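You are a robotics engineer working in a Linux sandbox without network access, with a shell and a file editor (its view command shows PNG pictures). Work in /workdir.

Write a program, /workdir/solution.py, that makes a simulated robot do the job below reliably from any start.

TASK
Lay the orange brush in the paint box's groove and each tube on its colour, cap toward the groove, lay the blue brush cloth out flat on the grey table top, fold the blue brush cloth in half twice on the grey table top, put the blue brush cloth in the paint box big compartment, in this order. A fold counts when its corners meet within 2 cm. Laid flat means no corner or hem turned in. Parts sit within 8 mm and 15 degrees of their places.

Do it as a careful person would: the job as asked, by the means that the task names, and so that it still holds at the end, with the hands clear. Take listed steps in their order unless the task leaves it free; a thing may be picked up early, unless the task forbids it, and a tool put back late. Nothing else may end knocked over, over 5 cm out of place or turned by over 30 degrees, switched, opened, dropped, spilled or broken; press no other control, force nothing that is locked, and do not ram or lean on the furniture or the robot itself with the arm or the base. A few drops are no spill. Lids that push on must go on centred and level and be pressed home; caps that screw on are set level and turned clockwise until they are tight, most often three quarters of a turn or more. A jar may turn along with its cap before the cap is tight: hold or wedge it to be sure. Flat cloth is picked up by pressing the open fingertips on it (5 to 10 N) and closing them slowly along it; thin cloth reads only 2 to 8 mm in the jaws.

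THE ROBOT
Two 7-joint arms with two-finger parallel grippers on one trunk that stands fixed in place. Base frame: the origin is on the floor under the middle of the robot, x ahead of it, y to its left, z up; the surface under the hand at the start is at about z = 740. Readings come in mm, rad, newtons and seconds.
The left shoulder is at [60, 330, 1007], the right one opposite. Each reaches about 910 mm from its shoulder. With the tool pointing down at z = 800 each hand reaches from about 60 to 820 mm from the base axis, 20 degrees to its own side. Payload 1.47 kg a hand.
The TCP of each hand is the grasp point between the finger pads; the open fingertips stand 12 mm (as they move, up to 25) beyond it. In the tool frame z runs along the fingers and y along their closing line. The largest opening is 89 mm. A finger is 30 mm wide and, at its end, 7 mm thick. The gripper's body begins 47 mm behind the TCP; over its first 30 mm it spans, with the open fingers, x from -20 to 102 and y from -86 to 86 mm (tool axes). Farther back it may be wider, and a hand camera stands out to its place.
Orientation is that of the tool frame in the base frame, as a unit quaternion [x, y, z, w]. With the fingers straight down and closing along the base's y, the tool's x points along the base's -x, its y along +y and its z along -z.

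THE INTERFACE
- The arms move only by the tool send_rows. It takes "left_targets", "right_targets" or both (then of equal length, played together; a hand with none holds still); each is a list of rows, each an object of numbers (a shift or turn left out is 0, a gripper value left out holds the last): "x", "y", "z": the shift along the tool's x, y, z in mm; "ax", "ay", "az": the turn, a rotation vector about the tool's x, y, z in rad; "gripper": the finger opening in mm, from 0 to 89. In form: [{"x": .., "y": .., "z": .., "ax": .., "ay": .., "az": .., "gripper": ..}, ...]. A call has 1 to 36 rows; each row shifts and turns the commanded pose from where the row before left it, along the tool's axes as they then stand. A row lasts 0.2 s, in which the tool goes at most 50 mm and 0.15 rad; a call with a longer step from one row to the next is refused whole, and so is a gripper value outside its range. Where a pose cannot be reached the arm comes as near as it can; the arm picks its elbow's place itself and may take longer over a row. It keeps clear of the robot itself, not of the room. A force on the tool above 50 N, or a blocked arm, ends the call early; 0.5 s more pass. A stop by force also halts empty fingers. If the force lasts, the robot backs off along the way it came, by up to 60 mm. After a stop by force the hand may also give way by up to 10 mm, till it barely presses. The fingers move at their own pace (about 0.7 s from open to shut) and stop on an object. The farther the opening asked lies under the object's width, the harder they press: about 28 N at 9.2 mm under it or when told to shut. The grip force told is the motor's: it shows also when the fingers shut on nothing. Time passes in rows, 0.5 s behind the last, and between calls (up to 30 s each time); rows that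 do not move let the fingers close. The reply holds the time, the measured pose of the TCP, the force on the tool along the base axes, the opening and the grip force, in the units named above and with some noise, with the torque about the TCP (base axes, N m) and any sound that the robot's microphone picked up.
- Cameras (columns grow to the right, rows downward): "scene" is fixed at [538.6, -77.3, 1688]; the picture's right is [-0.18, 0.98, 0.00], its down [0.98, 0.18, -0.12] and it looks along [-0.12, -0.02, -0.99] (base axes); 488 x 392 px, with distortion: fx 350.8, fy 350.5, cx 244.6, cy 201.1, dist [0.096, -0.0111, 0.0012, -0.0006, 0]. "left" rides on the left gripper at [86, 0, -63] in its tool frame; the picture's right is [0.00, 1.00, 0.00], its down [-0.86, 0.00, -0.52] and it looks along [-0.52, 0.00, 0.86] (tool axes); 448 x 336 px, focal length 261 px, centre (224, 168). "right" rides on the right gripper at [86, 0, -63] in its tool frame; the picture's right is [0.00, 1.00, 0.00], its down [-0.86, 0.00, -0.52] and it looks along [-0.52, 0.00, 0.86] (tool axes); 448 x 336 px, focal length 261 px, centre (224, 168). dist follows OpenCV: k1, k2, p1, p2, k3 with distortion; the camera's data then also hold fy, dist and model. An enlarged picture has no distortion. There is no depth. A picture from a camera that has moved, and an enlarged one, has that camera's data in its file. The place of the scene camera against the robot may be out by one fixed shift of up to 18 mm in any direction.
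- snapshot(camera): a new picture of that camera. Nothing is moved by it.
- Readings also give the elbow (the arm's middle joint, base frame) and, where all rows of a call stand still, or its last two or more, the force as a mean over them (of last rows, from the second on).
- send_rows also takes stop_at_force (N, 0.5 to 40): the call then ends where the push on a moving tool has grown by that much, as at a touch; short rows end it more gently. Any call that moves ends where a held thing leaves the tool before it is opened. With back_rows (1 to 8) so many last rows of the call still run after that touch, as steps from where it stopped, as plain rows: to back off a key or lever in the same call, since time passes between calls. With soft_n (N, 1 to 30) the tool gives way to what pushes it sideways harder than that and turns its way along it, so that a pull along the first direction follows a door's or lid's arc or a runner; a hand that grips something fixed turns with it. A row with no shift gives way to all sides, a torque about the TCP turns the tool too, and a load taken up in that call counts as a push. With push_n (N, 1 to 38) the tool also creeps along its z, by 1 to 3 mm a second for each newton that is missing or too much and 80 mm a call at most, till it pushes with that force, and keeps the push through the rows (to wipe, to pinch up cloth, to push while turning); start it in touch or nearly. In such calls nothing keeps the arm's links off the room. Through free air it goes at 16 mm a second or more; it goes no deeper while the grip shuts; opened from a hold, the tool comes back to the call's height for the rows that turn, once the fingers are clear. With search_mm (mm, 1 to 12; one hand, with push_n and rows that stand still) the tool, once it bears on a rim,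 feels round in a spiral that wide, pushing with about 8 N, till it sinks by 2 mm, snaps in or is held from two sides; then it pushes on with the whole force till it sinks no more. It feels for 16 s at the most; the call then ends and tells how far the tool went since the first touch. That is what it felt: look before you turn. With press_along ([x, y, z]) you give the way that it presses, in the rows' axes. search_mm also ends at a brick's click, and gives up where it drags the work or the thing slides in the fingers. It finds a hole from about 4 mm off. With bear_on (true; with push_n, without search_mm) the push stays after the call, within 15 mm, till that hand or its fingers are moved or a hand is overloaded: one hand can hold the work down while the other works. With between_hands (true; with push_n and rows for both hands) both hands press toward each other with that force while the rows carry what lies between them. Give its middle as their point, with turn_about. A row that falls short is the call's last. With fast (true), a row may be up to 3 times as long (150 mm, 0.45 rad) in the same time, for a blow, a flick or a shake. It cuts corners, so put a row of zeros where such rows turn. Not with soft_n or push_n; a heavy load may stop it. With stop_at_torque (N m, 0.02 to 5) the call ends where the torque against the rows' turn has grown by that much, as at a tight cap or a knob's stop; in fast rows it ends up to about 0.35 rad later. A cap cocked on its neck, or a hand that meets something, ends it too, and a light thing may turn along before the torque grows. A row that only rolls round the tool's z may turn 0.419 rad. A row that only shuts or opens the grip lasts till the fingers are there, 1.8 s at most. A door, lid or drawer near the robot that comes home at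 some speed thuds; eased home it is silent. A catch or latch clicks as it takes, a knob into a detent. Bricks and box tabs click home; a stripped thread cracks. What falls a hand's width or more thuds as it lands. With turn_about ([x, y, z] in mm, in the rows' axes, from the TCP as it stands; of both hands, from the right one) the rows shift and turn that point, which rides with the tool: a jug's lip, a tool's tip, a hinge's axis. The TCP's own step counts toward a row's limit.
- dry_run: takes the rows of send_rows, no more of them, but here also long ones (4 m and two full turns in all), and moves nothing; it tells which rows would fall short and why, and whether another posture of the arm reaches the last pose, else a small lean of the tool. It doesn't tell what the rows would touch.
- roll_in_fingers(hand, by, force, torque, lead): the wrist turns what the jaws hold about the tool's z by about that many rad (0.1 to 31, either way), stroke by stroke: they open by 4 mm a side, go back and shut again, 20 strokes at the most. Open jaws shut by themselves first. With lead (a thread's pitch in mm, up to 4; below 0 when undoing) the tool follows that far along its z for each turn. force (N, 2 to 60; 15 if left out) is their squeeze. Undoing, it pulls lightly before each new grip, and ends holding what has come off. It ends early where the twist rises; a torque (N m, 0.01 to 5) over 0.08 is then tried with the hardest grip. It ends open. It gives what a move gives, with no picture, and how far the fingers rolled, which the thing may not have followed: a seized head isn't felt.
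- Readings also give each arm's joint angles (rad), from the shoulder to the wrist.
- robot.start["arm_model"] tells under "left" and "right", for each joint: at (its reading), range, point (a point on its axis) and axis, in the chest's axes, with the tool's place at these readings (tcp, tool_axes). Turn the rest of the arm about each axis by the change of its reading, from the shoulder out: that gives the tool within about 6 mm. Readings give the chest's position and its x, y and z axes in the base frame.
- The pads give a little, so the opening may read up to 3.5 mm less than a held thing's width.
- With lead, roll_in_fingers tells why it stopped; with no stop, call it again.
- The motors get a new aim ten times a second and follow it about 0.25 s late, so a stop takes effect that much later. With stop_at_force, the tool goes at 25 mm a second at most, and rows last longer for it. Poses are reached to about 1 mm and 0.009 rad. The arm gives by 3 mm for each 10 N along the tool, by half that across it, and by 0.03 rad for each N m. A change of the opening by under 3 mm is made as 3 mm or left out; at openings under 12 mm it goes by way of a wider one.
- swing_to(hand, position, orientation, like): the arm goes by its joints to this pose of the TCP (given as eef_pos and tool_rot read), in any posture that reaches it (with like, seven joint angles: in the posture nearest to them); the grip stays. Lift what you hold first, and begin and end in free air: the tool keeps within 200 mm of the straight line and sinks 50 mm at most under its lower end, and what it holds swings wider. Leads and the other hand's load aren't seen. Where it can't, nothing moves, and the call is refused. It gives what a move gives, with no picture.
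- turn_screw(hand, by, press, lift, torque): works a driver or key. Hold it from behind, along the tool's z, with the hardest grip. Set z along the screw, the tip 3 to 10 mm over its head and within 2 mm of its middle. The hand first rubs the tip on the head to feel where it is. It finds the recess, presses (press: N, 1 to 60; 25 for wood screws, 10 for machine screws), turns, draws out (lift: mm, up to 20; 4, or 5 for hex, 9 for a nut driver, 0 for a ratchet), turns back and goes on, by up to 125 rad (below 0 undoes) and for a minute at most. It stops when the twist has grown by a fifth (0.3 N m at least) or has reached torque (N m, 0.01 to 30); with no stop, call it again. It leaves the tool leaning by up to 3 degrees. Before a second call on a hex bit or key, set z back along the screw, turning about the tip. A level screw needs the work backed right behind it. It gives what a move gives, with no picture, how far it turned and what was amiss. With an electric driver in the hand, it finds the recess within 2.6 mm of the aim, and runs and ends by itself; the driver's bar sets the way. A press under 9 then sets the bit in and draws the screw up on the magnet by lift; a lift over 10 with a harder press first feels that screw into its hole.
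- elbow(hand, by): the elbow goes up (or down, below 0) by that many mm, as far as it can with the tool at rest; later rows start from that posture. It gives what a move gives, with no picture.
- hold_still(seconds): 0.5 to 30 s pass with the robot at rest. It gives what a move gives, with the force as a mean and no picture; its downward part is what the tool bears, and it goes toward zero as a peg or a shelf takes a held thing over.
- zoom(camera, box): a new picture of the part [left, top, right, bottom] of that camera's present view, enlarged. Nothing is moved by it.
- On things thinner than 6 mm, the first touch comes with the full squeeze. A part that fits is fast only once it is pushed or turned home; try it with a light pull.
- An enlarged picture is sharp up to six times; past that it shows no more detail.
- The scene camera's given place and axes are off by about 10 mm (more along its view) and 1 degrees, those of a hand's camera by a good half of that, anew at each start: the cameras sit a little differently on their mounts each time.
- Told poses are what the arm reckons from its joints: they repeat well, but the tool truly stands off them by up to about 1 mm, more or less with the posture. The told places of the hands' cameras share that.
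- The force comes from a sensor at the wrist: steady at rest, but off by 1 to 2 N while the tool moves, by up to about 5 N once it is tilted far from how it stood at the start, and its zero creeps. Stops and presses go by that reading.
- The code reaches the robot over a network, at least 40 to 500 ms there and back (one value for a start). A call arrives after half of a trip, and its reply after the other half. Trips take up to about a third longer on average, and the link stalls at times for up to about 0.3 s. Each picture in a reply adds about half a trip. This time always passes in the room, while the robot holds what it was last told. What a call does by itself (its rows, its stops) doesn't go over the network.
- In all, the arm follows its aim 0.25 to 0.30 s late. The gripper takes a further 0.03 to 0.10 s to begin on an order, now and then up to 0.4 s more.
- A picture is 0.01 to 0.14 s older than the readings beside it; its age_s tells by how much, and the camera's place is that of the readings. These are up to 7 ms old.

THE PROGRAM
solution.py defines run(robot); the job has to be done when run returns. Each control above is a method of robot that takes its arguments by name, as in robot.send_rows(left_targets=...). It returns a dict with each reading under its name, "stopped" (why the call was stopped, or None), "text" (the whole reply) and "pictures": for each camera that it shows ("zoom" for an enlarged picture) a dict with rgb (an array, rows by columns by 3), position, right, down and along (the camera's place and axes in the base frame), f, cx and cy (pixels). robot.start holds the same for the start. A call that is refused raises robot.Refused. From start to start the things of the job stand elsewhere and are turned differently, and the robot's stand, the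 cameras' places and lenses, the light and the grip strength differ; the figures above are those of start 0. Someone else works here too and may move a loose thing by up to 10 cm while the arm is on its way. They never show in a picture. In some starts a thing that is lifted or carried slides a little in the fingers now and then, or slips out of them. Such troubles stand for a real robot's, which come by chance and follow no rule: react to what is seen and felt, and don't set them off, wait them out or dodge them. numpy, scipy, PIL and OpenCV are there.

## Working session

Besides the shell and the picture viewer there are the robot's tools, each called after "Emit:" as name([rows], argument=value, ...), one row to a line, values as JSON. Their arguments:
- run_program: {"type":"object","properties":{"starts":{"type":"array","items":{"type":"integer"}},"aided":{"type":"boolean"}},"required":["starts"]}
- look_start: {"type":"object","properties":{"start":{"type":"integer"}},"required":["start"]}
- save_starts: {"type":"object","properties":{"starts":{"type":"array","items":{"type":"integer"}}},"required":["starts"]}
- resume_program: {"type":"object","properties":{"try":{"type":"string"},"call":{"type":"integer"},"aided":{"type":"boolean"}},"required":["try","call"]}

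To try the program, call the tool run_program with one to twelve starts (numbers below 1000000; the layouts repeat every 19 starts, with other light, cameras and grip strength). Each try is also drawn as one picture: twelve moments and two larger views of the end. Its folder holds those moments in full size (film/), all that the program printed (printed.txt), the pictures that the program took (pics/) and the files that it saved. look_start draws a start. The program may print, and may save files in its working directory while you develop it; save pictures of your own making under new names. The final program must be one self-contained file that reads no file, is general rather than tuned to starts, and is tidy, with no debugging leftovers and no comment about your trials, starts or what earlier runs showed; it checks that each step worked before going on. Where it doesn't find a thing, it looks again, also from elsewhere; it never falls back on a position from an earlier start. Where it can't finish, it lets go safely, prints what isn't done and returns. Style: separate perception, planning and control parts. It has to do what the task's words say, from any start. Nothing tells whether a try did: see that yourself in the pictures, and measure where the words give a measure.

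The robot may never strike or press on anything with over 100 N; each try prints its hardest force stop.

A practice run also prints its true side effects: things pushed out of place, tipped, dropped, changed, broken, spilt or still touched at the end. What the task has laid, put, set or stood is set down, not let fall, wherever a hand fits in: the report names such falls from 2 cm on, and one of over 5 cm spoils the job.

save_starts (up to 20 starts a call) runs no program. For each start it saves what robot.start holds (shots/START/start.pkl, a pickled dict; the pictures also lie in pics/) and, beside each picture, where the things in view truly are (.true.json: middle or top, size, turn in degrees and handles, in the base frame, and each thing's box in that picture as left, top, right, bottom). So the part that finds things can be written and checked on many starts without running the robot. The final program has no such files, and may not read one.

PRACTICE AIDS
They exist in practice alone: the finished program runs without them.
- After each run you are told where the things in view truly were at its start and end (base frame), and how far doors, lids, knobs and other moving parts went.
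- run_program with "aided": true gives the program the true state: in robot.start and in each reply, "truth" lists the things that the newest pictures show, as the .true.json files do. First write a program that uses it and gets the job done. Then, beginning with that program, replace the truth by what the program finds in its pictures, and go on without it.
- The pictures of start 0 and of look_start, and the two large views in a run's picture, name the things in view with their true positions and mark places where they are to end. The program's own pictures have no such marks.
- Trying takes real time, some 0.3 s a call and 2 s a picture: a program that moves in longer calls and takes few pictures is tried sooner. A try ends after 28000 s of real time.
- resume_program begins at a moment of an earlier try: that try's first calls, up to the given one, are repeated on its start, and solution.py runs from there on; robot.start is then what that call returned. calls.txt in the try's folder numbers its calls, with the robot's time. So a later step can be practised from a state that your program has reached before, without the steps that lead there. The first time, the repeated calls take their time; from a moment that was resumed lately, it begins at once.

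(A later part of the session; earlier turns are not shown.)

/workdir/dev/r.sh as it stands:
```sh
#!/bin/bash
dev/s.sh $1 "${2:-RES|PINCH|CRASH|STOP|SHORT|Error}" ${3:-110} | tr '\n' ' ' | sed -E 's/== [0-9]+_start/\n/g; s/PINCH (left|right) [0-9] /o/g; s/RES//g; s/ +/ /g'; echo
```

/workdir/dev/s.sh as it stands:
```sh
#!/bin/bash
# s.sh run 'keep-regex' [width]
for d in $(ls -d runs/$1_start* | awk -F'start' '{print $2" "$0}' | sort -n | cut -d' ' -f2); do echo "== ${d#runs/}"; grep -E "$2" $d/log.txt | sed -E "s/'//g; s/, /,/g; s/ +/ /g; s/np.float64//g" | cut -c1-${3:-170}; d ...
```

Emit:
run_program(starts=[0,1,2,3,4,5,17,18,8,9,10,12], aided=true)

```text
start 0: the program ran to its end; ended at 450 s after 198 calls; force stops 1, the hardest at 91 N; side effects: none; picture: runs/036_start0/film.png
truly, at the start (base frame, mm): white small tube middle [548.0, 146.0, 754.0], turned -90.0 degrees; yellow small tube middle [444.0, 14.0, 754.0], turned 90.0 degrees; red small tube middle [548.0, 15.0, 754.0], turned 90.0 degrees; green small tube middle [444.0, 146.0, 754.0], turned -90.0 degrees; blue small tube middle [496.0, 14.0, 754.0], turned 90.0 degrees; black small tube middle [496.0, 146.0, 754.0], turned -90.0 degrees; blue brush cloth middle [714.0, 22.0, 747.0], its own corners [[559.0, 201.0, 751.0], [513.0, -79.0, 741.0], [867.0, -151.0, 741.0], [907.0, 149.0, 741.0]], 100% lying open; grey table top top [573.0, -370.0, 740.0], turned 90.0 degrees; paint box big compartment top [512.0, 80.0, 746.0], turned -90.0 degrees; canvas key middle [441.0, 319.0, 759.0], turned -180.0 degrees; canvas key middle [389.0, 319.0, 759.0], turned -180.0 degrees; paint box middle [438.0, 80.0, 753.0], turned -90.0 degrees; canvas key middle [493.0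, 319.0, 759.0], turned -180.0 degrees; canvas key middle [337.0, 319.0, 759.0], turned -180.0 degrees; key rest middle [415.0, 355.0, 748.0], turned -90.0 degrees; canvas key middle [441.0, 399.0, 759.0], turned -180.0 degrees
truly, at the end (base frame, mm): white small tube middle [326.0, 184.0, 754.0], turned -4.0 degrees; yellow small tube middle [324.0, 142.0, 754.0], turned -4.0 degrees; red small tube middle [324.0, 99.0, 754.0], turned -3.0 degrees; green small tube middle [324.0, 57.0, 754.0], turned 1.0 degrees; blue small tube middle [323.0, 16.0, 754.0], turned 3.0 degrees; black small tube middle [325.0, -25.0, 754.0], turned 5.0 degrees; orange brush middle [399.0, 79.0, 752.0], turned -90.0 degrees; blue brush cloth middle [519.0, 80.0, 753.0], its own corners [[576.0, 166.0, 750.0], [588.0, 176.0, 747.0], [607.0, 134.0, 747.0], [609.0, 138.0, 759.0]], 27% lying open; grey table top top [573.0, -370.0, 740.0], turned 90.0 degrees; paint box big compartment top [512.0, 80.0, 746.0], turned -90.0 degrees; long stretcher bar middle [275.0, 660.0, 757.0], turned 90.0 degrees; canvas key middle [337.0, 399.0, 759.0], turned -180.0 degrees; canvas key middle [389.0, 399.0, 759.0], turned -180.0 degrees; canvas key middle [441.0, 399.0, 759.0], turned -180.0 degrees; canvas key middle [493.0, 399.0, 759.0], turned -180.0 degrees; folded t-shirt middle [385.0, -793.0, 771.0], turned -89.0 degrees

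start 1: the program ran to its end; ended at 439 s after 194 calls; force stops 0; side effects: none; picture: runs/036_start1/film.png
truly, at the start (base frame, mm): white small tube middle [548.0, 246.0, 754.0], turned -90.0 degrees; yellow small tube middle [444.0, 114.0, 754.0], turned 90.0 degrees; red small tube middle [548.0, 114.0, 754.0], turned 90.0 degrees; green small tube middle [444.0, 246.0, 754.0], turned -90.0 degrees; blue small tube middle [496.0, 114.0, 754.0], turned 90.0 degrees; black small tube middle [496.0, 246.0, 754.0], turned -90.0 degrees; orange brush middle [589.0, 180.0, 752.0], turned -90.0 degrees; blue brush cloth middle [754.0, 210.0, 745.0], its own corners [[567.0, 351.0, 741.0], [580.0, 63.0, 752.0], [932.0, 63.0, 741.0], [928.0, 365.0, 741.0]], 100% lying open; grey table top top [572.0, -270.0, 740.0], turned 90.0 degrees; paint box big compartment top [512.0, 180.0, 746.0], turned -90.0 degrees; canvas key middle [441.0, 419.0, 759.0], turned -180.0 degrees; canvas key middle [493.0, 419.0, 759.0], turned -180.0 degrees; canvas key middle [389.0, 419.0, 759.0], turned -180.0 degrees; key rest middle [415.0, 455.0, 748.0], turned -90.0 degrees; canvas key middle [337.0, 419.0, 759.0], turned -180.0 degrees; canvas key middle [441.0, 499.0, 759.0], turned 180.0 degrees
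truly, at the end (base frame, mm): white small tube middle [326.0, 285.0, 754.0], turned -3.0 degrees; yellow small tube middle [326.0, 245.0, 754.0], turned 1.0 degrees; red small tube middle [324.0, 201.0, 754.0], turned 0.0 degrees; green small tube middle [326.0, 158.0, 754.0], turned 0.0 degrees; blue small tube middle [326.0, 114.0, 754.0], turned 0.0 degrees; black small tube middle [325.0, 71.0, 754.0], turned 2.0 degrees; orange brush middle [403.0, 178.0, 752.0], turned -91.0 degrees; blue brush cloth middle [527.0, 182.0, 754.0], its own corners [[607.0, 219.0, 771.0], [571.0, 295.0, 747.0], [594.0, 271.0, 747.0], [616.0, 210.0, 788.0]], 27% lying open; grey table top top [572.0, -270.0, 740.0], turned 90.0 degrees; paint box big compartment top [512.0, 180.0, 746.0], turned -90.0 degrees; canvas key middle [337.0, 499.0, 759.0], turned 180.0 degrees; canvas key middle [389.0, 499.0, 759.0], turned 180.0 degrees; canvas key middle [441.0, 499.0, 759.0], turned 180.0 degrees; folded t-shirt middle [385.0, -693.0, 771.0], turned -89.0 degrees; canvas key middle [337.0, 419.0, 759.0], turned -180.0 degrees; canvas key middle [389.0, 419.0, 759.0], turned -180.0 degrees

start 2: the program ran to its end; ended at 454 s after 189 calls; force stops 0; side effects: none; picture: runs/036_start2/film.png
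truly, at the start (base frame, mm): white small tube middle [548.0, 246.0, 754.0], turned -90.0 degrees; yellow small tube middle [444.0, 114.0, 754.0], turned 90.0 degrees; red small tube middle [548.0, 114.0, 754.0], turned 90.0 degrees; green small tube middle [444.0, 246.0, 754.0], turned -90.0 degrees; blue small tube middle [496.0, 114.0, 754.0], turned 90.0 degrees; black small tube middle [496.0, 246.0, 754.0], turned -90.0 degrees; orange brush middle [589.0, 180.0, 752.0], turned -90.0 degrees; blue brush cloth middle [725.0, 129.0, 746.0], its own corners [[531.0, 264.0, 764.0], [553.0, -23.0, 741.0], [915.0, -2.0, 741.0], [882.0, 299.0, 741.0]], 100% lying open; grey table top top [573.0, -270.0, 740.0], turned 90.0 degrees; paint box big compartment top [512.0, 180.0, 746.0], turned -90.0 degrees; canvas key middle [389.0, 419.0, 759.0], turned -180.0 degrees; canvas key middle [441.0, 419.0, 759.0], turned -180.0 degrees; canvas key middle [337.0, 419.0, 759.0], turned -180.0 degrees; canvas key middle [493.0, 419.0, 759.0], turned -180.0 degrees; key rest middle [415.0, 455.0, 748.0], turned -90.0 degrees; canvas key middle [389.0, 499.0, 759.0], turned 180.0 degrees
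truly, at the end (base frame, mm): white small tube middle [325.0, 285.0, 754.0], turned -5.0 degrees; yellow small tube middle [324.0, 242.0, 754.0], turned -4.0 degrees; red small tube middle [325.0, 200.0, 754.0], turned -4.0 degrees; green small tube middle [325.0, 159.0, 754.0], turned 0.0 degrees; blue small tube middle [323.0, 118.0, 754.0], turned 4.0 degrees; black small tube middle [326.0, 75.0, 754.0], turned 4.0 degrees; orange brush middle [395.0, 178.0, 752.0], turned -90.0 degrees; blue brush cloth middle [517.0, 188.0, 751.0], its own corners [[598.0, 251.0, 753.0], [571.0, 295.0, 747.0], [595.0, 278.0, 747.0], [599.0, 252.0, 750.0]], 29% lying open; grey table top top [573.0, -270.0, 740.0], turned 90.0 degrees; paint box big compartment top [512.0, 180.0, 746.0], turned -90.0 degrees; canvas key middle [337.0, 499.0, 759.0], turned 180.0 degrees; canvas key middle [389.0, 499.0, 759.0], turned 180.0 degrees; canvas key middle [441.0, 499.0, 759.0], turned 180.0 degrees; folded t-shirt middle [385.0, -693.0, 771.0], turned -89.0 degrees; canvas key middle [337.0, 419.0, 759.0], turned -180.0 degrees; canvas key middle [389.0, 419.0, 759.0], turned -180.0 degrees

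start 3: the program ran to its end; ended at 422 s after 184 calls; force stops 0; side effects: none; picture: runs/036_start3/film.png
truly, at the start (base frame, mm): white small tube middle [548.0, 296.0, 754.0], turned -90.0 degrees; yellow small tube middle [444.0, 164.0, 754.0], turned 90.0 degrees; red small tube middle [548.0, 164.0, 754.0], turned 90.0 degrees; green small tube middle [444.0, 296.0, 754.0], turned -90.0 degrees; blue small tube middle [496.0, 164.0, 754.0], turned 90.0 degrees; black small tube middle [496.0, 296.0, 754.0], turned -90.0 degrees; orange brush middle [589.0, 230.0, 752.0], turned -90.0 degrees; blue brush cloth middle [763.0, 214.0, 745.0], its own corners [[576.0, 348.0, 747.0], [597.0, 60.0, 741.0], [928.0, 82.0, 741.0], [923.0, 381.0, 741.0]], 99% lying open; grey table top top [573.0, -220.0, 740.0], turned 90.0 degrees; paint box big compartment top [512.0, 230.0, 746.0], turned -90.0 degrees; paint box middle [438.0, 230.0, 753.0], turned -90.0 degrees; canvas key middle [389.0, 469.0, 759.0], turned -180.0 degrees; canvas key middle [337.0, 469.0, 759.0], turned -180.0 degrees; canvas key middle [441.0, 469.0, 759.0], turned -180.0 degrees; canvas key middle [493.0, 469.0, 759.0], turned -180.0 degrees; key rest middle [415.0, 505.0, 748.0], turned -90.0 degrees
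truly, at the end (base frame, mm): white small tube middle [324.0, 333.0, 754.0], turned -6.0 degrees; yellow small tube middle [326.0, 291.0, 754.0], turned -4.0 degrees; red small tube middle [325.0, 248.0, 754.0], turned -4.0 degrees; green small tube middle [324.0, 207.0, 754.0], turned 0.0 degrees; blue small tube middle [325.0, 166.0, 754.0], turned 4.0 degrees; black small tube middle [323.0, 125.0, 754.0], turned 4.0 degrees; orange brush middle [397.0, 229.0, 752.0], turned -90.0 degrees; blue brush cloth middle [528.0, 226.0, 752.0], its own corners [[608.0, 294.0, 766.0], [609.0, 298.0, 754.0], [609.0, 295.0, 762.0], [615.0, 287.0, 773.0]], 27% lying open; grey table top top [573.0, -220.0, 740.0], turned 90.0 degrees; paint box big compartment top [512.0, 230.0, 746.0], turned -90.0 degrees; canvas key middle [337.0, 549.0, 759.0], turned 180.0 degrees; canvas key middle [389.0, 549.0, 759.0], turned 180.0 degrees; folded t-shirt middle [385.0, -643.0, 771.0], turned -89.0 degrees; canvas key middle [337.0, 469.0, 759.0], turned -180.0 degrees; canvas key middle [389.0, 469.0, 759.0], turned -180.0 degrees; canvas key middle [441.0, 549.0, 759.0], turned 180.0 degrees

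start 4: the program ran to its end; ended at 465 s after 234 calls; force stops 0; side effects: none; picture: runs/036_start4/film.png
truly, at the start (base frame, mm): white small tube middle [548.0, 246.0, 754.0], turned -90.0 degrees; yellow small tube middle [444.0, 114.0, 754.0], turned 90.0 degrees; red small tube middle [548.0, 115.0, 754.0], turned 90.0 degrees; green small tube middle [444.0, 246.0, 754.0], turned -90.0 degrees; blue small tube middle [496.0, 114.0, 754.0], turned 90.0 degrees; black small tube middle [496.0, 246.0, 754.0], turned -90.0 degrees; blue brush cloth middle [736.0, 174.0, 746.0], its own corners [[571.0, 346.0, 761.0], [543.0, 53.0, 766.0], [896.0, 6.0, 741.0], [926.0, 307.0, 741.0]], 100% lying open; grey table top top [573.0, -270.0, 740.0], turned 90.0 degrees; paint box big compartment top [512.0, 180.0, 746.0], turned -90.0 degrees; canvas key middle [493.0, 419.0, 759.0], turned -180.0 degrees; canvas key middle [441.0, 419.0, 759.0], turned -180.0 degrees; paint box middle [438.0, 180.0, 753.0], turned -90.0 degrees; canvas key middle [493.0, 499.0, 759.0], turned -180.0 degrees; key rest middle [415.0, 455.0, 748.0], turned -90.0 degrees; canvas key middle [441.0, 499.0, 759.0], turned -180.0 degrees; canvas key middle [337.0, 419.0, 759.0], turned -180.0 degrees
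truly, at the end (base frame, mm): white small tube middle [325.0, 289.0, 754.0], turned -3.0 degrees; yellow small tube middle [322.0, 245.0, 754.0], turned 1.0 degrees; red small tube middle [322.0, 202.0, 754.0], turned 0.0 degrees; green small tube middle [327.0, 160.0, 754.0], turned 0.0 degrees; blue small tube middle [323.0, 116.0, 754.0], turned 3.0 degrees; black small tube middle [328.0, 76.0, 754.0], turned 4.0 degrees; orange brush middle [397.0, 178.0, 752.0], turned -90.0 degrees; blue brush cloth middle [518.0, 183.0, 752.0], its own corners [[590.0, 258.0, 751.0], [570.0, 290.0, 747.0], [601.0, 246.0, 747.0], [609.0, 245.0, 748.0]], 29% lying open; grey table top top [573.0, -270.0, 740.0], turned 90.0 degrees; paint box big compartment top [512.0, 180.0, 746.0], turned -90.0 degrees; canvas key middle [337.0, 499.0, 759.0], turned -180.0 degrees; canvas key middle [389.0, 499.0, 759.0], turned -180.0 degrees; canvas key middle [441.0, 499.0, 759.0], turned -180.0 degrees; folded t-shirt middle [385.0, -693.0, 771.0], turned -89.0 degrees; canvas key middle [337.0, 419.0, 759.0], turned -180.0 degrees; canvas key middle [389.0, 419.0, 759.0], turned -180.0 degrees

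start 5: the program ran to its end; ended at 428 s after 213 calls; force stops 0; side effects: none; picture: runs/036_start5/film.png
truly, at the start (base frame, mm): white small tube middle [548.0, 246.0, 754.0], turned -90.0 degrees; yellow small tube middle [444.0, 114.0, 754.0], turned 90.0 degrees; red small tube middle [548.0, 114.0, 754.0], turned 90.0 degrees; green small tube middle [444.0, 246.0, 754.0], turned -90.0 degrees; blue small tube middle [496.0, 114.0, 754.0], turned 90.0 degrees; black small tube middle [496.0, 246.0, 754.0], turned -90.0 degrees; orange brush middle [589.0, 180.0, 752.0], turned -90.0 degrees; blue brush cloth middle [746.0, 185.0, 745.0], its own corners [[542.0, 306.0, 762.0], [589.0, 16.0, 757.0], [943.0, 65.0, 741.0], [894.0, 364.0, 741.0]], 100% lying open; grey table top top [572.0, -270.0, 740.0], turned 90.0 degrees; paint box big compartment top [512.0, 180.0, 746.0], turned -90.0 degrees; canvas key middle [389.0, 419.0, 759.0], turned -180.0 degrees; paint box middle [438.0, 180.0, 753.0], turned -90.0 degrees; canvas key middle [337.0, 419.0, 759.0], turned -180.0 degrees; canvas key middle [441.0, 419.0, 759.0], turned -180.0 degrees; canvas key middle [493.0, 419.0, 759.0], turned -180.0 degrees; key rest middle [415.0, 455.0, 748.0], turned -90.0 degrees
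truly, at the end (base frame, mm): white small tube middle [327.0, 288.0, 754.0], turned -4.0 degrees; yellow small tube middle [324.0, 245.0, 754.0], turned 0.0 degrees; red small tube middle [323.0, 202.0, 754.0], turned -1.0 degrees; green small tube middle [324.0, 159.0, 754.0], turned -1.0 degrees; blue small tube middle [325.0, 118.0, 754.0], turned 4.0 degrees; black small tube middle [325.0, 75.0, 754.0], turned 4.0 degrees; orange brush middle [398.0, 180.0, 752.0], turned -90.0 degrees; blue brush cloth middle [519.0, 178.0, 753.0], its own corners [[607.0, 236.0, 758.0], [578.0, 279.0, 747.0], [598.0, 243.0, 747.0], [609.0, 239.0, 759.0]], 27% lying open; grey table top top [572.0, -270.0, 740.0], turned 90.0 degrees; paint box big compartment top [512.0, 180.0, 746.0], turned -90.0 degrees; canvas key middle [337.0, 499.0, 759.0], turned 180.0 degrees; canvas key middle [389.0, 499.0, 759.0], turned 180.0 degrees; canvas key middle [441.0, 499.0, 759.0], turned 180.0 degrees; folded t-shirt middle [385.0, -693.0, 771.0], turned -89.0 degrees; canvas key middle [337.0, 419.0, 759.0], turned -180.0 degrees; canvas key middle [389.0, 419.0, 759.0], turned -180.0 degrees

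start 17: the program ran to its end; ended at 411 s after 184 calls; force stops 0; side effects: none; picture: runs/036_start17/film.png
truly, at the start (base frame, mm): white small tube middle [548.0, 246.0, 754.0], turned -90.0 degrees; yellow small tube middle [444.0, 114.0, 754.0], turned 90.0 degrees; red small tube middle [548.0, 114.0, 754.0], turned 90.0 degrees; green small tube middle [444.0, 246.0, 754.0], turned -90.0 degrees; blue small tube middle [496.0, 114.0, 754.0], turned 90.0 degrees; black small tube middle [496.0, 246.0, 754.0], turned -90.0 degrees; blue brush cloth middle [733.0, 133.0, 746.0], its own corners [[574.0, 307.0, 747.0], [538.0, 23.0, 742.0], [893.0, -35.0, 741.0], [923.0, 266.0, 741.0]], 100% lying open; grey table top top [572.0, -270.0, 740.0], turned 90.0 degrees; paint box big compartment top [512.0, 180.0, 746.0], turned -90.0 degrees; paint box middle [438.0, 180.0, 753.0], turned -90.0 degrees; canvas key middle [389.0, 419.0, 759.0], turned -180.0 degrees; canvas key middle [441.0, 419.0, 759.0], turned -180.0 degrees; canvas key middle [337.0, 419.0, 759.0], turned -180.0 degrees; canvas key middle [493.0, 419.0, 759.0], turned -180.0 degrees; key rest middle [415.0, 455.0, 748.0], turned -90.0 degrees; canvas key middle [389.0, 499.0, 759.0], turned 180.0 degrees
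truly, at the end (base frame, mm): white small tube middle [324.0, 291.0, 754.0], turned -2.0 degrees; yellow small tube middle [324.0, 246.0, 754.0], turned 0.0 degrees; red small tube middle [326.0, 202.0, 754.0], turned 0.0 degrees; green small tube middle [323.0, 159.0, 754.0], turned 0.0 degrees; blue small tube middle [324.0, 119.0, 754.0], turned 3.0 degrees; black small tube middle [326.0, 77.0, 754.0], turned 6.0 degrees; orange brush middle [399.0, 180.0, 752.0], turned -90.0 degrees; blue brush cloth middle [516.0, 199.0, 753.0], its own corners [[602.0, 264.0, 752.0], [543.0, 309.0, 757.0], [569.0, 303.0, 747.0], [601.0, 266.0, 751.0]], 29% lying open; grey table top top [572.0, -270.0, 740.0], turned 90.0 degrees; paint box big compartment top [512.0, 181.0, 746.0], turned -90.0 degrees; canvas key middle [337.0, 499.0, 759.0], turned 180.0 degrees; canvas key middle [389.0, 499.0, 759.0], turned 180.0 degrees; canvas key middle [441.0, 499.0, 759.0], turned 180.0 degrees; folded t-shirt middle [385.0, -693.0, 771.0], turned -89.0 degrees; canvas key middle [337.0, 419.0, 759.0], turned -180.0 degrees; canvas key middle [389.0, 419.0, 759.0], turned -180.0 degrees

start 18: the program ran to its end; ended at 392 s after 189 calls; force stops 0; side effects: none; picture: runs/036_start18/film.png
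truly, at the start (base frame, mm): white small tube middle [548.0, 196.0, 754.0], turned -90.0 degrees; yellow small tube middle [444.0, 64.0, 754.0], turned 90.0 degrees; red small tube middle [548.0, 65.0, 754.0], turned 90.0 degrees; green small tube middle [444.0, 196.0, 754.0], turned -90.0 degrees; blue small tube middle [496.0, 64.0, 754.0], turned 90.0 degrees; black small tube middle [496.0, 196.0, 754.0], turned -90.0 degrees; blue brush cloth middle [724.0, 151.0, 747.0], its own corners [[533.0, 292.0, 759.0], [552.0, 1.0, 768.0], [908.0, 12.0, 741.0], [888.0, 314.0, 741.0]], 100% lying open; grey table top top [573.0, -320.0, 740.0], turned 90.0 degrees; paint box big compartment top [512.0, 130.0, 746.0], turned -90.0 degrees; paint box middle [438.0, 130.0, 753.0], turned -90.0 degrees; canvas key middle [441.0, 369.0, 759.0], turned -180.0 degrees; canvas key middle [389.0, 369.0, 759.0], turned -180.0 degrees; canvas key middle [493.0, 369.0, 759.0], turned -180.0 degrees; canvas key middle [337.0, 369.0, 759.0], turned -180.0 degrees; key rest middle [415.0, 405.0, 748.0], turned -90.0 degrees; canvas key middle [441.0, 449.0, 759.0], turned -180.0 degrees
truly, at the end (base frame, mm): white small tube middle [323.0, 240.0, 754.0], turned -1.0 degrees; yellow small tube middle [325.0, 196.0, 754.0], turned 0.0 degrees; red small tube middle [326.0, 156.0, 754.0], turned 2.0 degrees; green small tube middle [324.0, 113.0, 754.0], turned 4.0 degrees; blue small tube middle [324.0, 69.0, 754.0], turned 5.0 degrees; black small tube middle [325.0, 26.0, 754.0], turned 4.0 degrees; orange brush middle [397.0, 130.0, 752.0], turned -90.0 degrees; blue brush cloth middle [517.0, 133.0, 753.0], its own corners [[592.0, 208.0, 752.0], [577.0, 232.0, 747.0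], [599.0, 193.0, 747.0], [606.0, 193.0, 750.0]], 27% lying open; grey table top top [573.0, -320.0, 740.0], turned 90.0 degrees; paint box big compartment top [512.0, 130.0, 746.0], turned -90.0 degrees; canvas key middle [337.0, 449.0, 759.0], turned -180.0 degrees; canvas key middle [389.0, 449.0, 759.0], turned -180.0 degrees; canvas key middle [441.0, 449.0, 759.0], turned -180.0 degrees; long stretcher bar middle [275.0, 710.0, 757.0], turned 90.0 degrees; folded t-shirt middle [385.0, -743.0, 771.0], turned -89.0 degrees; canvas key middle [337.0, 369.0, 759.0], turned -180.0 degrees

start 8: the program ran to its end; ended at 391 s after 193 calls; force stops 0; side effects: none; picture: runs/036_start8/film.png
truly, at the start (base frame, mm): white small tube middle [548.0, 296.0, 754.0], turned -90.0 degrees; yellow small tube middle [444.0, 164.0, 754.0], turned 90.0 degrees; red small tube middle [548.0, 165.0, 754.0], turned 90.0 degrees; green small tube middle [444.0, 296.0, 754.0], turned -90.0 degrees; blue small tube middle [496.0, 164.0, 754.0], turned 90.0 degrees; black small tube middle [496.0, 296.0, 754.0], turned -90.0 degrees; orange brush middle [589.0, 231.0, 752.0], turned -90.0 degrees; blue brush cloth middle [721.0, 164.0, 746.0], its own corners [[532.0, 304.0, 771.0], [544.0, 17.0, 741.0], [907.0, 26.0, 741.0], [884.0, 328.0, 741.0]], 100% lying open; grey table top top [573.0, -220.0, 740.0], turned 90.0 degrees; paint box big compartment top [512.0, 230.0, 746.0], turned -90.0 degrees; canvas key middle [493.0, 469.0, 759.0], turned -180.0 degrees; canvas key middle [441.0, 469.0, 759.0], turned -180.0 degrees; canvas key middle [389.0, 469.0, 759.0], turned -180.0 degrees; canvas key middle [493.0, 549.0, 759.0], turned -180.0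 degrees; key rest middle [415.0, 505.0, 748.0], turned -90.0 degrees; canvas key middle [441.0, 549.0, 759.0], turned -180.0 degrees
truly, at the end (base frame, mm): white small tube middle [324.0, 336.0, 754.0], turned -5.0 degrees; yellow small tube middle [325.0, 293.0, 754.0], turned -3.0 degrees; red small tube middle [324.0, 254.0, 754.0], turned 1.0 degrees; green small tube middle [323.0, 210.0, 754.0], turned 0.0 degrees; blue small tube middle [324.0, 170.0, 754.0], turned 4.0 degrees; black small tube middle [324.0, 128.0, 754.0], turned 5.0 degrees; orange brush middle [398.0, 231.0, 752.0], turned -91.0 degrees; blue brush cloth middle [518.0, 230.0, 753.0], its own corners [[596.0, 295.0, 752.0], [572.0, 335.0, 747.0], [605.0, 287.0, 747.0], [609.0, 280.0, 763.0]], 28% lying open; grey table top top [573.0, -220.0, 740.0], turned 90.0 degrees; paint box big compartment top [512.0, 231.0, 746.0], turned -90.0 degrees; canvas key middle [337.0, 549.0, 759.0], turned -180.0 degrees; canvas key middle [389.0, 549.0, 759.0], turned -180.0 degrees; folded t-shirt middle [385.0, -643.0, 771.0], turned -89.0 degrees; canvas key middle [337.0, 469.0, 759.0], turned -180.0 degrees; canvas key middle [389.0, 469.0, 759.0], turned -180.0 degrees; canvas key middle [441.0, 549.0, 759.0], turned -180.0 degrees

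start 9: the program ran to its end; ended at 423 s after 185 calls; force stops 0; side effects: none; picture: runs/036_start9/film.png
truly, at the start (base frame, mm): white small tube middle [548.0, 246.0, 754.0], turned -90.0 degrees; yellow small tube middle [444.0, 114.0, 754.0], turned 90.0 degrees; red small tube middle [548.0, 114.0, 754.0], turned 90.0 degrees; green small tube middle [444.0, 246.0, 754.0], turned -90.0 degrees; blue small tube middle [496.0, 114.0, 754.0], turned 90.0 degrees; black small tube middle [496.0, 246.0, 754.0], turned -90.0 degrees; blue brush cloth middle [726.0, 150.0, 746.0], its own corners [[528.0, 278.0, 756.0], [560.0, -7.0, 741.0], [920.0, 25.0, 741.0], [879.0, 324.0, 741.0]], 100% lying open; grey table top top [573.0, -270.0, 740.0], turned 90.0 degrees; paint box big compartment top [512.0, 180.0, 746.0], turned -90.0 degrees; canvas key middle [493.0, 419.0, 759.0], turned -180.0 degrees; canvas key middle [441.0, 419.0, 759.0], turned -180.0 degrees; paint box middle [438.0, 180.0, 753.0], turned -90.0 degrees; canvas key middle [389.0, 419.0, 759.0], turned -180.0 degrees; key rest middle [415.0, 455.0, 748.0], turned -90.0 degrees; canvas key middle [493.0, 499.0, 759.0], turned 180.0 degrees; canvas key middle [441.0, 499.0, 759.0], turned 180.0 degrees
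truly, at the end (base frame, mm): white small tube middle [325.0, 286.0, 754.0], turned -5.0 degrees; yellow small tube middle [325.0, 243.0, 754.0], turned -4.0 degrees; red small tube middle [326.0, 199.0, 754.0], turned -5.0 degrees; green small tube middle [325.0, 159.0, 754.0], turned -1.0 degrees; blue small tube middle [324.0, 120.0, 754.0], turned 4.0 degrees; black small tube middle [326.0, 75.0, 754.0], turned 4.0 degrees; orange brush middle [398.0, 181.0, 752.0], turned -91.0 degrees; blue brush cloth middle [509.0, 187.0, 753.0], its own corners [[561.0, 278.0, 752.0], [560.0, 289.0, 747.0], [597.0, 256.0, 747.0], [573.0, 274.0, 751.0]], 28% lying open; grey table top top [573.0, -270.0, 740.0], turned 90.0 degrees; paint box big compartment top [512.0, 180.0, 746.0], turned -90.0 degrees; canvas key middle [337.0, 499.0, 759.0], turned 180.0 degrees; canvas key middle [389.0, 499.0, 759.0], turned 180.0 degrees; canvas key middle [441.0, 499.0, 759.0], turned 180.0 degrees; folded t-shirt middle [385.0, -693.0, 771.0], turned -89.0 degrees; canvas key middle [337.0, 419.0, 759.0], turned -180.0 degrees; canvas key middle [389.0, 419.0, 759.0], turned -180.0 degrees

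start 10: the program ran to its end; ended at 413 s after 192 calls; force stops 0; side effects: none; picture: runs/036_start10/film.png
truly, at the start (base frame, mm): white small tube middle [548.0, 246.0, 754.0], turned -90.0 degrees; yellow small tube middle [444.0, 114.0, 754.0], turned 90.0 degrees; red small tube middle [548.0, 115.0, 754.0], turned 90.0 degrees; green small tube middle [444.0, 246.0, 754.0], turned -90.0 degrees; blue small tube middle [496.0, 114.0, 754.0], turned 90.0 degrees; black small tube middle [496.0, 246.0, 754.0], turned -90.0 degrees; orange brush middle [589.0, 181.0, 752.0], turned -90.0 degrees; blue brush cloth middle [764.0, 137.0, 744.0], its own corners [[617.0, 311.0, 760.0], [573.0, 25.0, 748.0], [930.0, -21.0, 741.0], [922.0, 274.0, 741.0]], 94% lying open; grey table top top [573.0, -270.0, 740.0], turned 90.0 degrees; paint box big compartment top [512.0, 180.0, 746.0], turned -90.0 degrees; canvas key middle [493.0, 419.0, 759.0], turned -180.0 degrees; canvas key middle [493.0, 499.0, 759.0], turned -180.0 degrees; canvas key middle [389.0, 419.0, 759.0], turned -180.0 degrees; key rest middle [415.0, 455.0, 748.0], turned -90.0 degrees; paint box middle [438.0, 180.0, 753.0], turned -90.0 degrees; canvas key middle [337.0, 419.0, 759.0], turned -180.0 degrees
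truly, at the end (base frame, mm): white small tube middle [325.0, 288.0, 754.0], turned -2.0 degrees; yellow small tube middle [325.0, 244.0, 754.0], turned -1.0 degrees; red small tube middle [326.0, 201.0, 754.0], turned 1.0 degrees; green small tube middle [324.0, 160.0, 754.0], turned 1.0 degrees; blue small tube middle [324.0, 113.0, 754.0], turned -1.0 degrees; black small tube middle [323.0, 71.0, 754.0], turned 0.0 degrees; orange brush middle [398.0, 178.0, 752.0], turned -90.0 degrees; blue brush cloth middle [511.0, 179.0, 754.0], its own corners [[557.0, 270.0, 752.0], [582.0, 268.0, 747.0], [595.0, 250.0, 748.0], [566.0, 269.0, 751.0]], 26% lying open; grey table top top [573.0, -270.0, 740.0], turned 90.0 degrees; paint box big compartment top [512.0, 180.0, 746.0], turned -90.0 degrees; canvas key middle [337.0, 499.0, 759.0], turned -180.0 degrees; canvas key middle [389.0, 499.0, 759.0], turned -180.0 degrees; canvas key middle [441.0, 499.0, 759.0], turned -180.0 degrees; folded t-shirt middle [385.0, -693.0, 771.0], turned -89.0 degrees; canvas key middle [337.0, 419.0, 759.0], turned -180.0 degrees; canvas key middle [389.0, 419.0, 759.0], turned -180.0 degrees

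start 12: the program ran to its end; ended at 376 s after 183 calls; force stops 0; side effects: none; picture: runs/036_start12/film.png
truly, at the start (base frame, mm): white small tube middle [548.0, 246.0, 754.0], turned -90.0 degrees; yellow small tube middle [444.0, 114.0, 754.0], turned 90.0 degrees; red small tube middle [548.0, 115.0, 754.0], turned 90.0 degrees; green small tube middle [444.0, 246.0, 754.0], turned -90.0 degrees; blue small tube middle [496.0, 114.0, 754.0], turned 90.0 degrees; black small tube middle [496.0, 246.0, 754.0], turned -90.0 degrees; blue brush cloth middle [730.0, 127.0, 746.0], its own corners [[560.0, 292.0, 754.0], [538.0, 4.0, 741.0], [897.0, -32.0, 741.0], [912.0, 270.0, 741.0]], 100% lying open; grey table top top [573.0, -270.0, 740.0], turned 90.0 degrees; paint box big compartment top [512.0, 180.0, 746.0], turned -90.0 degrees; canvas key middle [389.0, 419.0, 759.0], turned -180.0 degrees; canvas key middle [337.0, 419.0, 759.0], turned -180.0 degrees; paint box middle [438.0, 180.0, 753.0], turned -90.0 degrees; canvas key middle [441.0, 419.0, 759.0], turned -180.0 degrees; canvas key middle [493.0, 419.0, 759.0], turned -180.0 degrees; key rest middle [415.0, 455.0, 748.0], turned -90.0 degrees; canvas key middle [389.0, 499.0, 759.0], turned -180.0 degrees
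truly, at the end (base frame, mm): white small tube middle [324.0, 285.0, 754.0], turned -5.0 degrees; yellow small tube middle [326.0, 246.0, 754.0], turned -2.0 degrees; red small tube middle [325.0, 206.0, 754.0], turned 1.0 degrees; green small tube middle [325.0, 163.0, 754.0], turned 5.0 degrees; blue small tube middle [322.0, 119.0, 754.0], turned 5.0 degrees; black small tube middle [325.0, 76.0, 754.0], turned 4.0 degrees; orange brush middle [398.0, 177.0, 752.0], turned -90.0 degrees; blue brush cloth middle [517.0, 184.0, 753.0], its own corners [[574.0, 261.0, 753.0], [577.0, 286.0, 747.0], [609.0, 252.0, 747.0], [595.0, 256.0, 750.0]], 28% lying open; grey table top top [573.0, -270.0, 740.0], turned 90.0 degrees; paint box big compartment top [512.0, 181.0, 746.0], turned -90.0 degrees; canvas key middle [337.0, 499.0, 759.0], turned -180.0 degrees; canvas key middle [389.0, 499.0, 759.0], turned -180.0 degrees; folded t-shirt middle [385.0, -693.0, 771.0], turned -89.0 degrees; canvas key middle [441.0, 499.0, 759.0], turned -180.0 degrees; canvas key middle [337.0, 419.0, 759.0], turned -180.0 degrees; canvas key middle [389.0, 419.0, 759.0], turned -180.0 degrees
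```

```bash
cd /workdir && dev/r.sh 036 'RES|PINCH|CRASH|STOP|Error|Unfin|not flat'; python dev/cv.py 036 'right_see_cloth-fold2*' -1 6 110 100 1.0; cp v/a.png v/b.png; python dev/cv.py 036 'left_see_cloth-put*' -1 6 120 140 1.4; python -c "
import cv2,numpy as np
a,b=cv2.imread('v/b.png'),cv2.imread('v/a.png'); cv2.imwrite('v/a.png',np.vstack([a,cv2.resize(b,(a.shape[1],b.shape[0]))]))"
```

```text
0 o2.4 o2.4 o5.6 f2 {lead: 52,turn: 0.0} 3,-1,2 3,-5,3 11,5,5 max 13 len [151,194,158,183] top 772.0 0.27 o4.0 box {} 19,-42,0 -12,-10,3 21,-38,12 max 46 len [185,141,182,155] top 781.0 0.27 in [[-67,102],[-70,-83],[71,-83],[88,98]] 
1 STOP stopped in row 12 (left hand): the held thing left the tool; the commanded pose is now the measured one o2.6 o2.9 o6.1 f2 {lead: 52,turn: 0.0} 2,-3,2 6,-5,3 11,1,6 max 13 len [148,191,159,182] top 766.0 0.28 o12.5 box {} 23,-24,0 36,-76,24 45,-85,41 max 105 len [181,164,178,102] top 788.0 0.27 in [[-47,93],[-72,-87],[91,-66],[54,107]] 
2 o2.5 o2.5 o6.4 f2 {lead: 52,turn: 0.07} 2,-3,2 -7,-3,3 -2,3,8 max 9 len [154,185,157,185] top 779.0 0.27 o4.5 box {} 24,-17,0 28,-43,3 27,-44,6 max 52 len [178,162,183,162] top 778.0 0.29 in [[-70,97],[-68,-81],[93,-59],[90,124]] 
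3 o2.3 o2.3 o11.8 f2 {lead: 52,turn: 0.07} 1,-1,2 0,-8,3 3,1,5 max 10 len [155,183,160,184] top 776.0 0.27 o5.3 box {} 0,-3,8 -1,-4,12 6,-11,19 max 23 len [183,149,181,162] top 779.0 0.27 in [[-42,109],[-70,-72],[74,-112],[114,65]] 
4 o2.4 o2.4 o6.0 f2 {lead: 47,turn: 0.0} 3,-3,2 3,-10,3 7,-4,6 max 11 len [150,185,161,183] top 763.0 0.27 o4.3 box {} 31,-44,0 39,-45,1 20,-32,4 max 60 len [179,134,200,119] top 774.0 0.29 in [[-69,95],[-67,-84],[67,-91],[50,108]] 
5 STOP stopped in row 6 (left hand): the force on the tool changed by as much as was asked; the commanded pose STOP stopped in row 3 (left hand): the held thing left the tool; the commanded pose is now the measured one STOP stopped in row 3 (left hand): the held thing left the tool; the commanded pose is now the measured one o2.3 o2.3 o6.5 f2 {lead: 47,turn: 0.0} 3,2,1 1,-9,4 11,2,6 max 15 len [148,194,161,183] top 769.0 0.27 o4.0 box {} 20,-36,0 29,-43,11 31,-40,12 max 53 len [181,139,146,165] top 788.0 0.27 in [[-58,97],[-74,-84],[65,-87],[102,54]] 
8 STOP stopped in row 6 (left hand): the force on the tool changed by as much as was asked; the commanded pose o2.4 o2.4 o5.9 f2 {lead: 50,turn: 0.14} 2,-3,2 3,-13,3 5,-8,5 max 14 len [147,183,159,185] top 768.0 0.27 o4.0 box {} 33,-48,0 24,-40,5 37,-55,16 max 68 len [177,134,194,116] top 786.0 0.28 in [[-67,91],[-70,-86],[63,-91],[48,103]] 
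9 o2.5 o2.5 o6.5 f2 {lead: 50,turn: 0.14} 1,-2,2 -1,-5,3 4,1,6 max 8 len [151,185,157,183] top 770.0 0.27 o4.0 box {} 37,-33,0 13,-15,4 1,-11,5 max 50 len [189,144,166,174] top 777.0 0.28 in [[-83,100],[-62,-87],[81,-74],[91,91]] 
10 STOP stopped in row 5 (left hand): the force on the tool changed by as much as was asked; the commanded pose o2.2 o2.2 o6.3 f2 {lead: 56,turn: 0.07} 2,-2,2 3,3,4 6,8,5 max 11 len [153,188,155,183] top 769.0 0.27 o4.1 box {} 13,-18,1 -16,1,4 -25,2,5 max 43 len [158,146,187,163] top 782.0 0.26 in [[-75,86],[-69,-72],[75,-93],[87,93]] 
12 STOP stopped in row 6 (left hand): the force on the tool changed by as much as was asked; the commanded pose o2.6 o2.6 o6.4 f2 {lead: 56,turn: 0.14} 5,0,2 3,1,3 6,8,7 max 12 len [155,186,155,186] top 773.0 0.27 o3.8 box {} 32,-34,0 18,-30,3 -3,-25,6 max 47 len [173,149,164,165] top 783.0 0.28 in [[-63,91],[-70,-82],[80,-89],[101,73]] 
17 o2.4 o2.4 o6.4 f2 {lead: 47,turn: 0.07} 2,-1,2 1,-6,3 9,2,6 max 12 len [147,188,158,181] top 772.0 0.27 o8.0 box {} 32,-37,4 33,-39,5 -26,6,10 max 74 len [167,124,151,172] top 784.0 0.29 in [[-80,90],[-61,-76],[64,-83],[91,65]] 
18 STOP stopped in row 6 (left hand): the force on the tool changed by as much as was asked; the commanded pose o2.4 o2.4 o5.9 f2 {lead: 47,turn: 0.07} 3,-2,2 2,-9,3 6,-3,7 max 10 len [150,185,159,184] top 766.0 0.27 o4.0 box {} 22,-39,0 29,-39,3 15,-24,5 max 49 len [180,131,191,145] top 781.0 0.27 in [[-68,100],[-63,-81],[68,-89],[77,102]] 
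```

View /workdir/v/a.png

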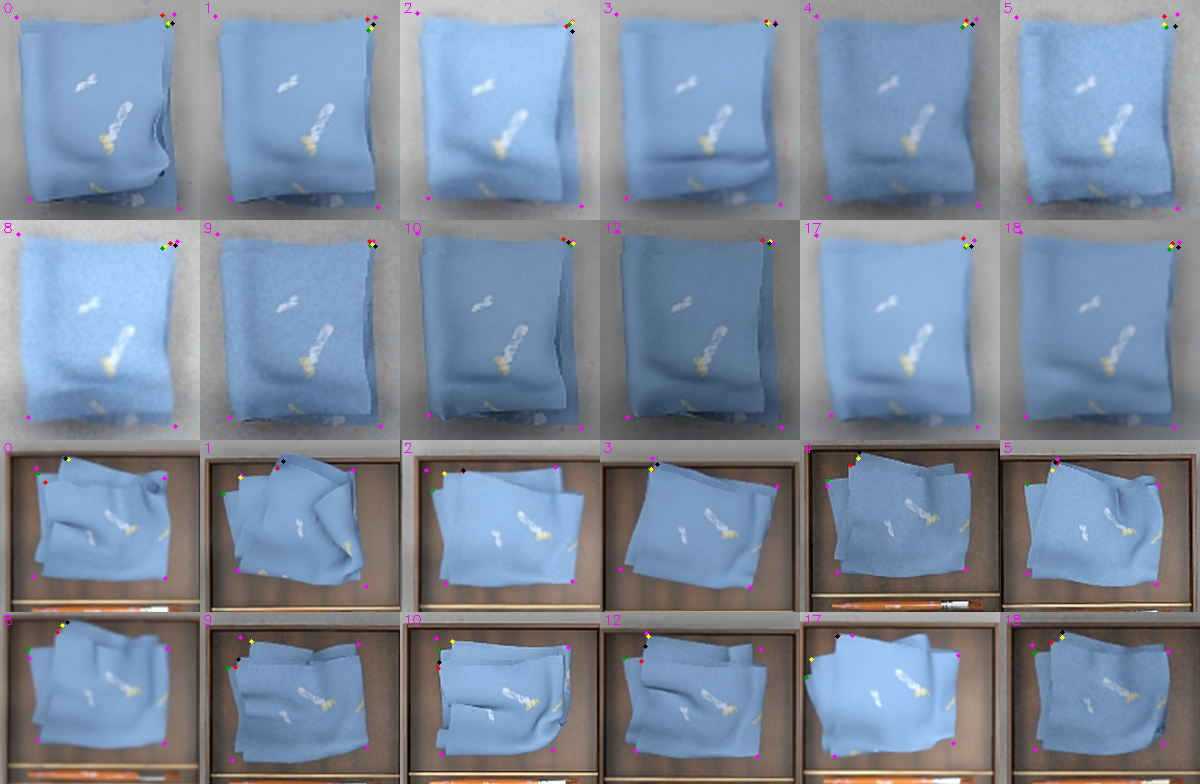

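```bash
cd /workdir && grep -n -E 'SWING|SHORT|STOP' runs/036_start0/log.txt | cut -c1-260; grep -c SHORT runs/036_start*/log.txt | tr '\n' ' '; grep -E 'SWING' runs/036_start*/log.txt | cut -c1-200 | head -30; grep -E 'see_cloth-(fold2|fold_once)' runs/036_start*/log.txt | sed -E 's/runs.036_start//; s/.log.txt//; s/ PIC right see_cloth-//; s/-experiment//' | tr '\n' ' '
```

```text
148:[130] SWING swing_to left ['travel', 'hover', 'reach_cloth', 'slide_cloth'] [0.346, 0.682, -0.005, 0.979, 0.005, 1.477, 1.415] None
175:   SHORT right hand out of reach, approached as far as the arm can: row 3 (row 3: joint 1, 7 at its end (1 is at the shoulder); short by 7.0 mm and 0.035 rad)
178:   SHORT right hand out of reach, approached as far as the arm can: row 1 (row 1: joint 1, 7 at its end (1 is at the shoulder); short by 28.0 mm and 0.122 rad)
180:   SHORT right hand out of reach, approached as far as the arm can: row 1 (row 1: joint 1, 7 at its end (1 is at the shoulder); short by 30.0 mm and 0.105 rad)
182:   SHORT right hand out of reach, approached as far as the arm can: row 1 (row 1: joint 1, 7 at its end (1 is at the shoulder); short by 43.0 mm and 0.07 rad)
183:[157] SWING swing_to right ['travel', 'look_down', 'see_cloth', 'fold_once'] [-2.599, 0.012, 2.1, 2.869, -1.81, -0.087, 2.637] stopped (right hand): the force on the tool passed its limit at 91 N (the readings are from after the stop); the commanded pose i
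185:   SHORT right hand out of reach, approached as far as the arm can: row 1 (row 1: the arm would meet the robot's body; short by 12.0 mm and 0.035 rad)
190:   SHORT right hand out of reach, approached as far as the arm can: row 1 (row 1: the arm would meet the robot's body; short by 28.0 mm and 0.105 rad)
192:   SHORT right hand out of reach, approached as far as the arm can: row 1 (row 1: the arm would meet the robot's body; short by 38.0 mm and 0.122 rad)
194:   SHORT right hand out of reach, approached as far as the arm can: row 1 (row 1: the arm would meet the robot's body; short by 44.0 mm and 0.052 rad)
195:[163] SWING swing_to right ['travel', 'look_down', 'see_cloth', 'fold_once'] [0.012, -0.942, 0.0, 2.32, -0.007, 1.216, 0.016] None
runs/036_start0/log.txt:8 runs/036_start1/log.txt:3 runs/036_start10/log.txt:3 runs/036_start12/log.txt:3 runs/036_start17/log.txt:3 runs/036_start18/log.txt:0 runs/036_start2/log.txt:2 runs/036_start3/log.txt:3 runs/036_start4/log.txt:5 runs/036_start5/log.txt:5 runs/036_start8/log.txt:5 runs/036_start9/log.txt:2 runs/036_start0/log.txt:[130] SWING swing_to left ['travel', 'hover', 'reach_cloth', 'slide_cloth'] [0.346, 0.682, -0.005, 0.979, 0.005, 1.477, 1.415] None
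runs/036_start0/log.txt:[157] SWING swing_to right ['travel', 'look_down', 'see_cloth', 'fold_once'] [-2.599, 0.012, 2.1, 2.869, -1.81, -0.087, 2.637] stopped (right hand): the force on the tool passe
runs/036_start0/log.txt:[163] SWING swing_to right ['travel', 'look_down', 'see_cloth', 'fold_once'] [0.012, -0.942, 0.0, 2.32, -0.007, 1.216, 0.016] None
runs/036_start1/log.txt:[9] SWING swing_to right ['travel', 'rest', 'look_down', 'approach_box'] [-0.293, -0.442, -0.354, 2.344, -0.161, 1.216, -2.133] None
runs/036_start10/log.txt:[9] SWING swing_to right ['travel', 'rest', 'look_down', 'approach_box'] [-0.288, -0.442, -0.358, 2.344, -0.162, 1.218, -2.126] None
runs/036_start12/log.txt:[9] SWING swing_to right ['travel', 'rest', 'look_down', 'approach_box'] [-0.291, -0.443, -0.354, 2.344, -0.161, 1.22, -2.128] None
runs/036_start17/log.txt:[9] SWING swing_to right ['travel', 'rest', 'look_down', 'approach_box'] [-0.286, -0.443, -0.36, 2.344, -0.162, 1.22, -2.122] None
runs/036_start18/log.txt:[127] SWING swing_to left ['travel', 'hover', 'reach_cloth', 'slide_cloth'] [0.169, 0.618, -0.01, 1.089, 0.003, 1.435, 1.232] None
runs/036_start18/log.txt:[156] SWING swing_to right ['travel', 'hover', 'reach_cloth', 'handle_cloth'] [0.693, -0.145, -0.054, 2.101, -0.007, 1.183, 0.637] None
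runs/036_start2/log.txt:[9] SWING swing_to right ['travel', 'rest', 'look_down', 'approach_box'] [-0.293, -0.44, -0.354, 2.342, -0.157, 1.22, -2.124] None
runs/036_start2/log.txt:[169] SWING swing_to right ['travel', 'look_down', 'see_cloth', 'fold2'] [0.469, -0.826, -0.014, 2.347, -0.269, 1.136, 0.511] None
runs/036_start3/log.txt:[9] SWING swing_to right ['travel', 'rest', 'look_down', 'approach_box'] [-0.295, -0.436, -0.351, 2.342, -0.161, 1.22, -2.126] None
runs/036_start3/log.txt:[167] SWING swing_to left ['travel', 'hover', 'reach_cloth', 'handle_cloth'] [0.953, 0.248, 0.019, 1.635, -0.003, 1.258, -1.302] None
runs/036_start4/log.txt:[3] SWING swing_to left ['travel', 'rest', 'look_round', 'search_box'] [-0.319, -0.442, -0.332, 2.349, -0.15, 1.211, -2.463] None
runs/036_start4/log.txt:[12] SWING swing_to right ['travel', 'rest', 'look_down', 'approach_box'] [-0.286, -0.443, -0.361, 2.344, -0.159, 1.22, -2.143] None
runs/036_start4/log.txt:[26] SWING swing_to left ['travel', 'hover', 'reach_cloth', 'slide_cloth'] [0.047, 0.515, -0.009, 1.248, 0.002, 1.381, 0.042] None
runs/036_start4/log.txt:[199] SWING swing_to right ['travel', 'look_down', 'see_cloth', 'fold_once'] [0.602, -0.716, 0.061, 2.274, -0.305, 1.155, 0.719] None
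runs/036_start5/log.txt:[9] SWING swing_to right ['travel', 'rest', 'look_down', 'approach_box'] [-0.288, -0.443, -0.358, 2.344, -0.159, 1.218, -2.136] None
runs/036_start5/log.txt:[180] SWING swing_to right ['travel', 'look_down', 'see_cloth', 'fold_once'] [0.607, -0.709, 0.066, 2.269, -0.311, 1.157, 0.731] None
runs/036_start8/log.txt:[34] SWING swing_to right ['travel', 'rest', 'look_down', 'see_cloth'] [-0.281, -0.443, -0.365, 2.342, -0.162, 1.22, -0.956] None
runs/036_start9/log.txt:[9] SWING swing_to right ['travel', 'rest', 'look_down', 'approach_box'] [-0.288, -0.436, -0.36, 2.339, -0.157, 1.222, -2.133] None
runs/036_start9/log.txt:[165] SWING swing_to right ['travel', 'look_down', 'see_cloth', 'fold2'] [0.466, -0.827, -0.016, 2.349, -0.265, 1.134, 0.504] None
0:[159]fold_once 0:[165]fold_once 0:[180]fold2 1:[160]fold_once 1:[175]fold2 10:[160]fold_once 10:[174]fold2 12:[150]fold_once 12:[164]fold2 17:[152]fold_once 17:[166]fold2 18:[153]fold_once 18:[171]fold2 2:[153]fold_once 2:[171]fold2 3:[149]fold_once 3:[163]fold2 4:[201]fold_once 4:[215]fold2 5:[182]fold_once 5:[196]fold2 8:[159]fold_once 8:[173]fold2 9:[150]fold_once 9:[167]fold2 
```

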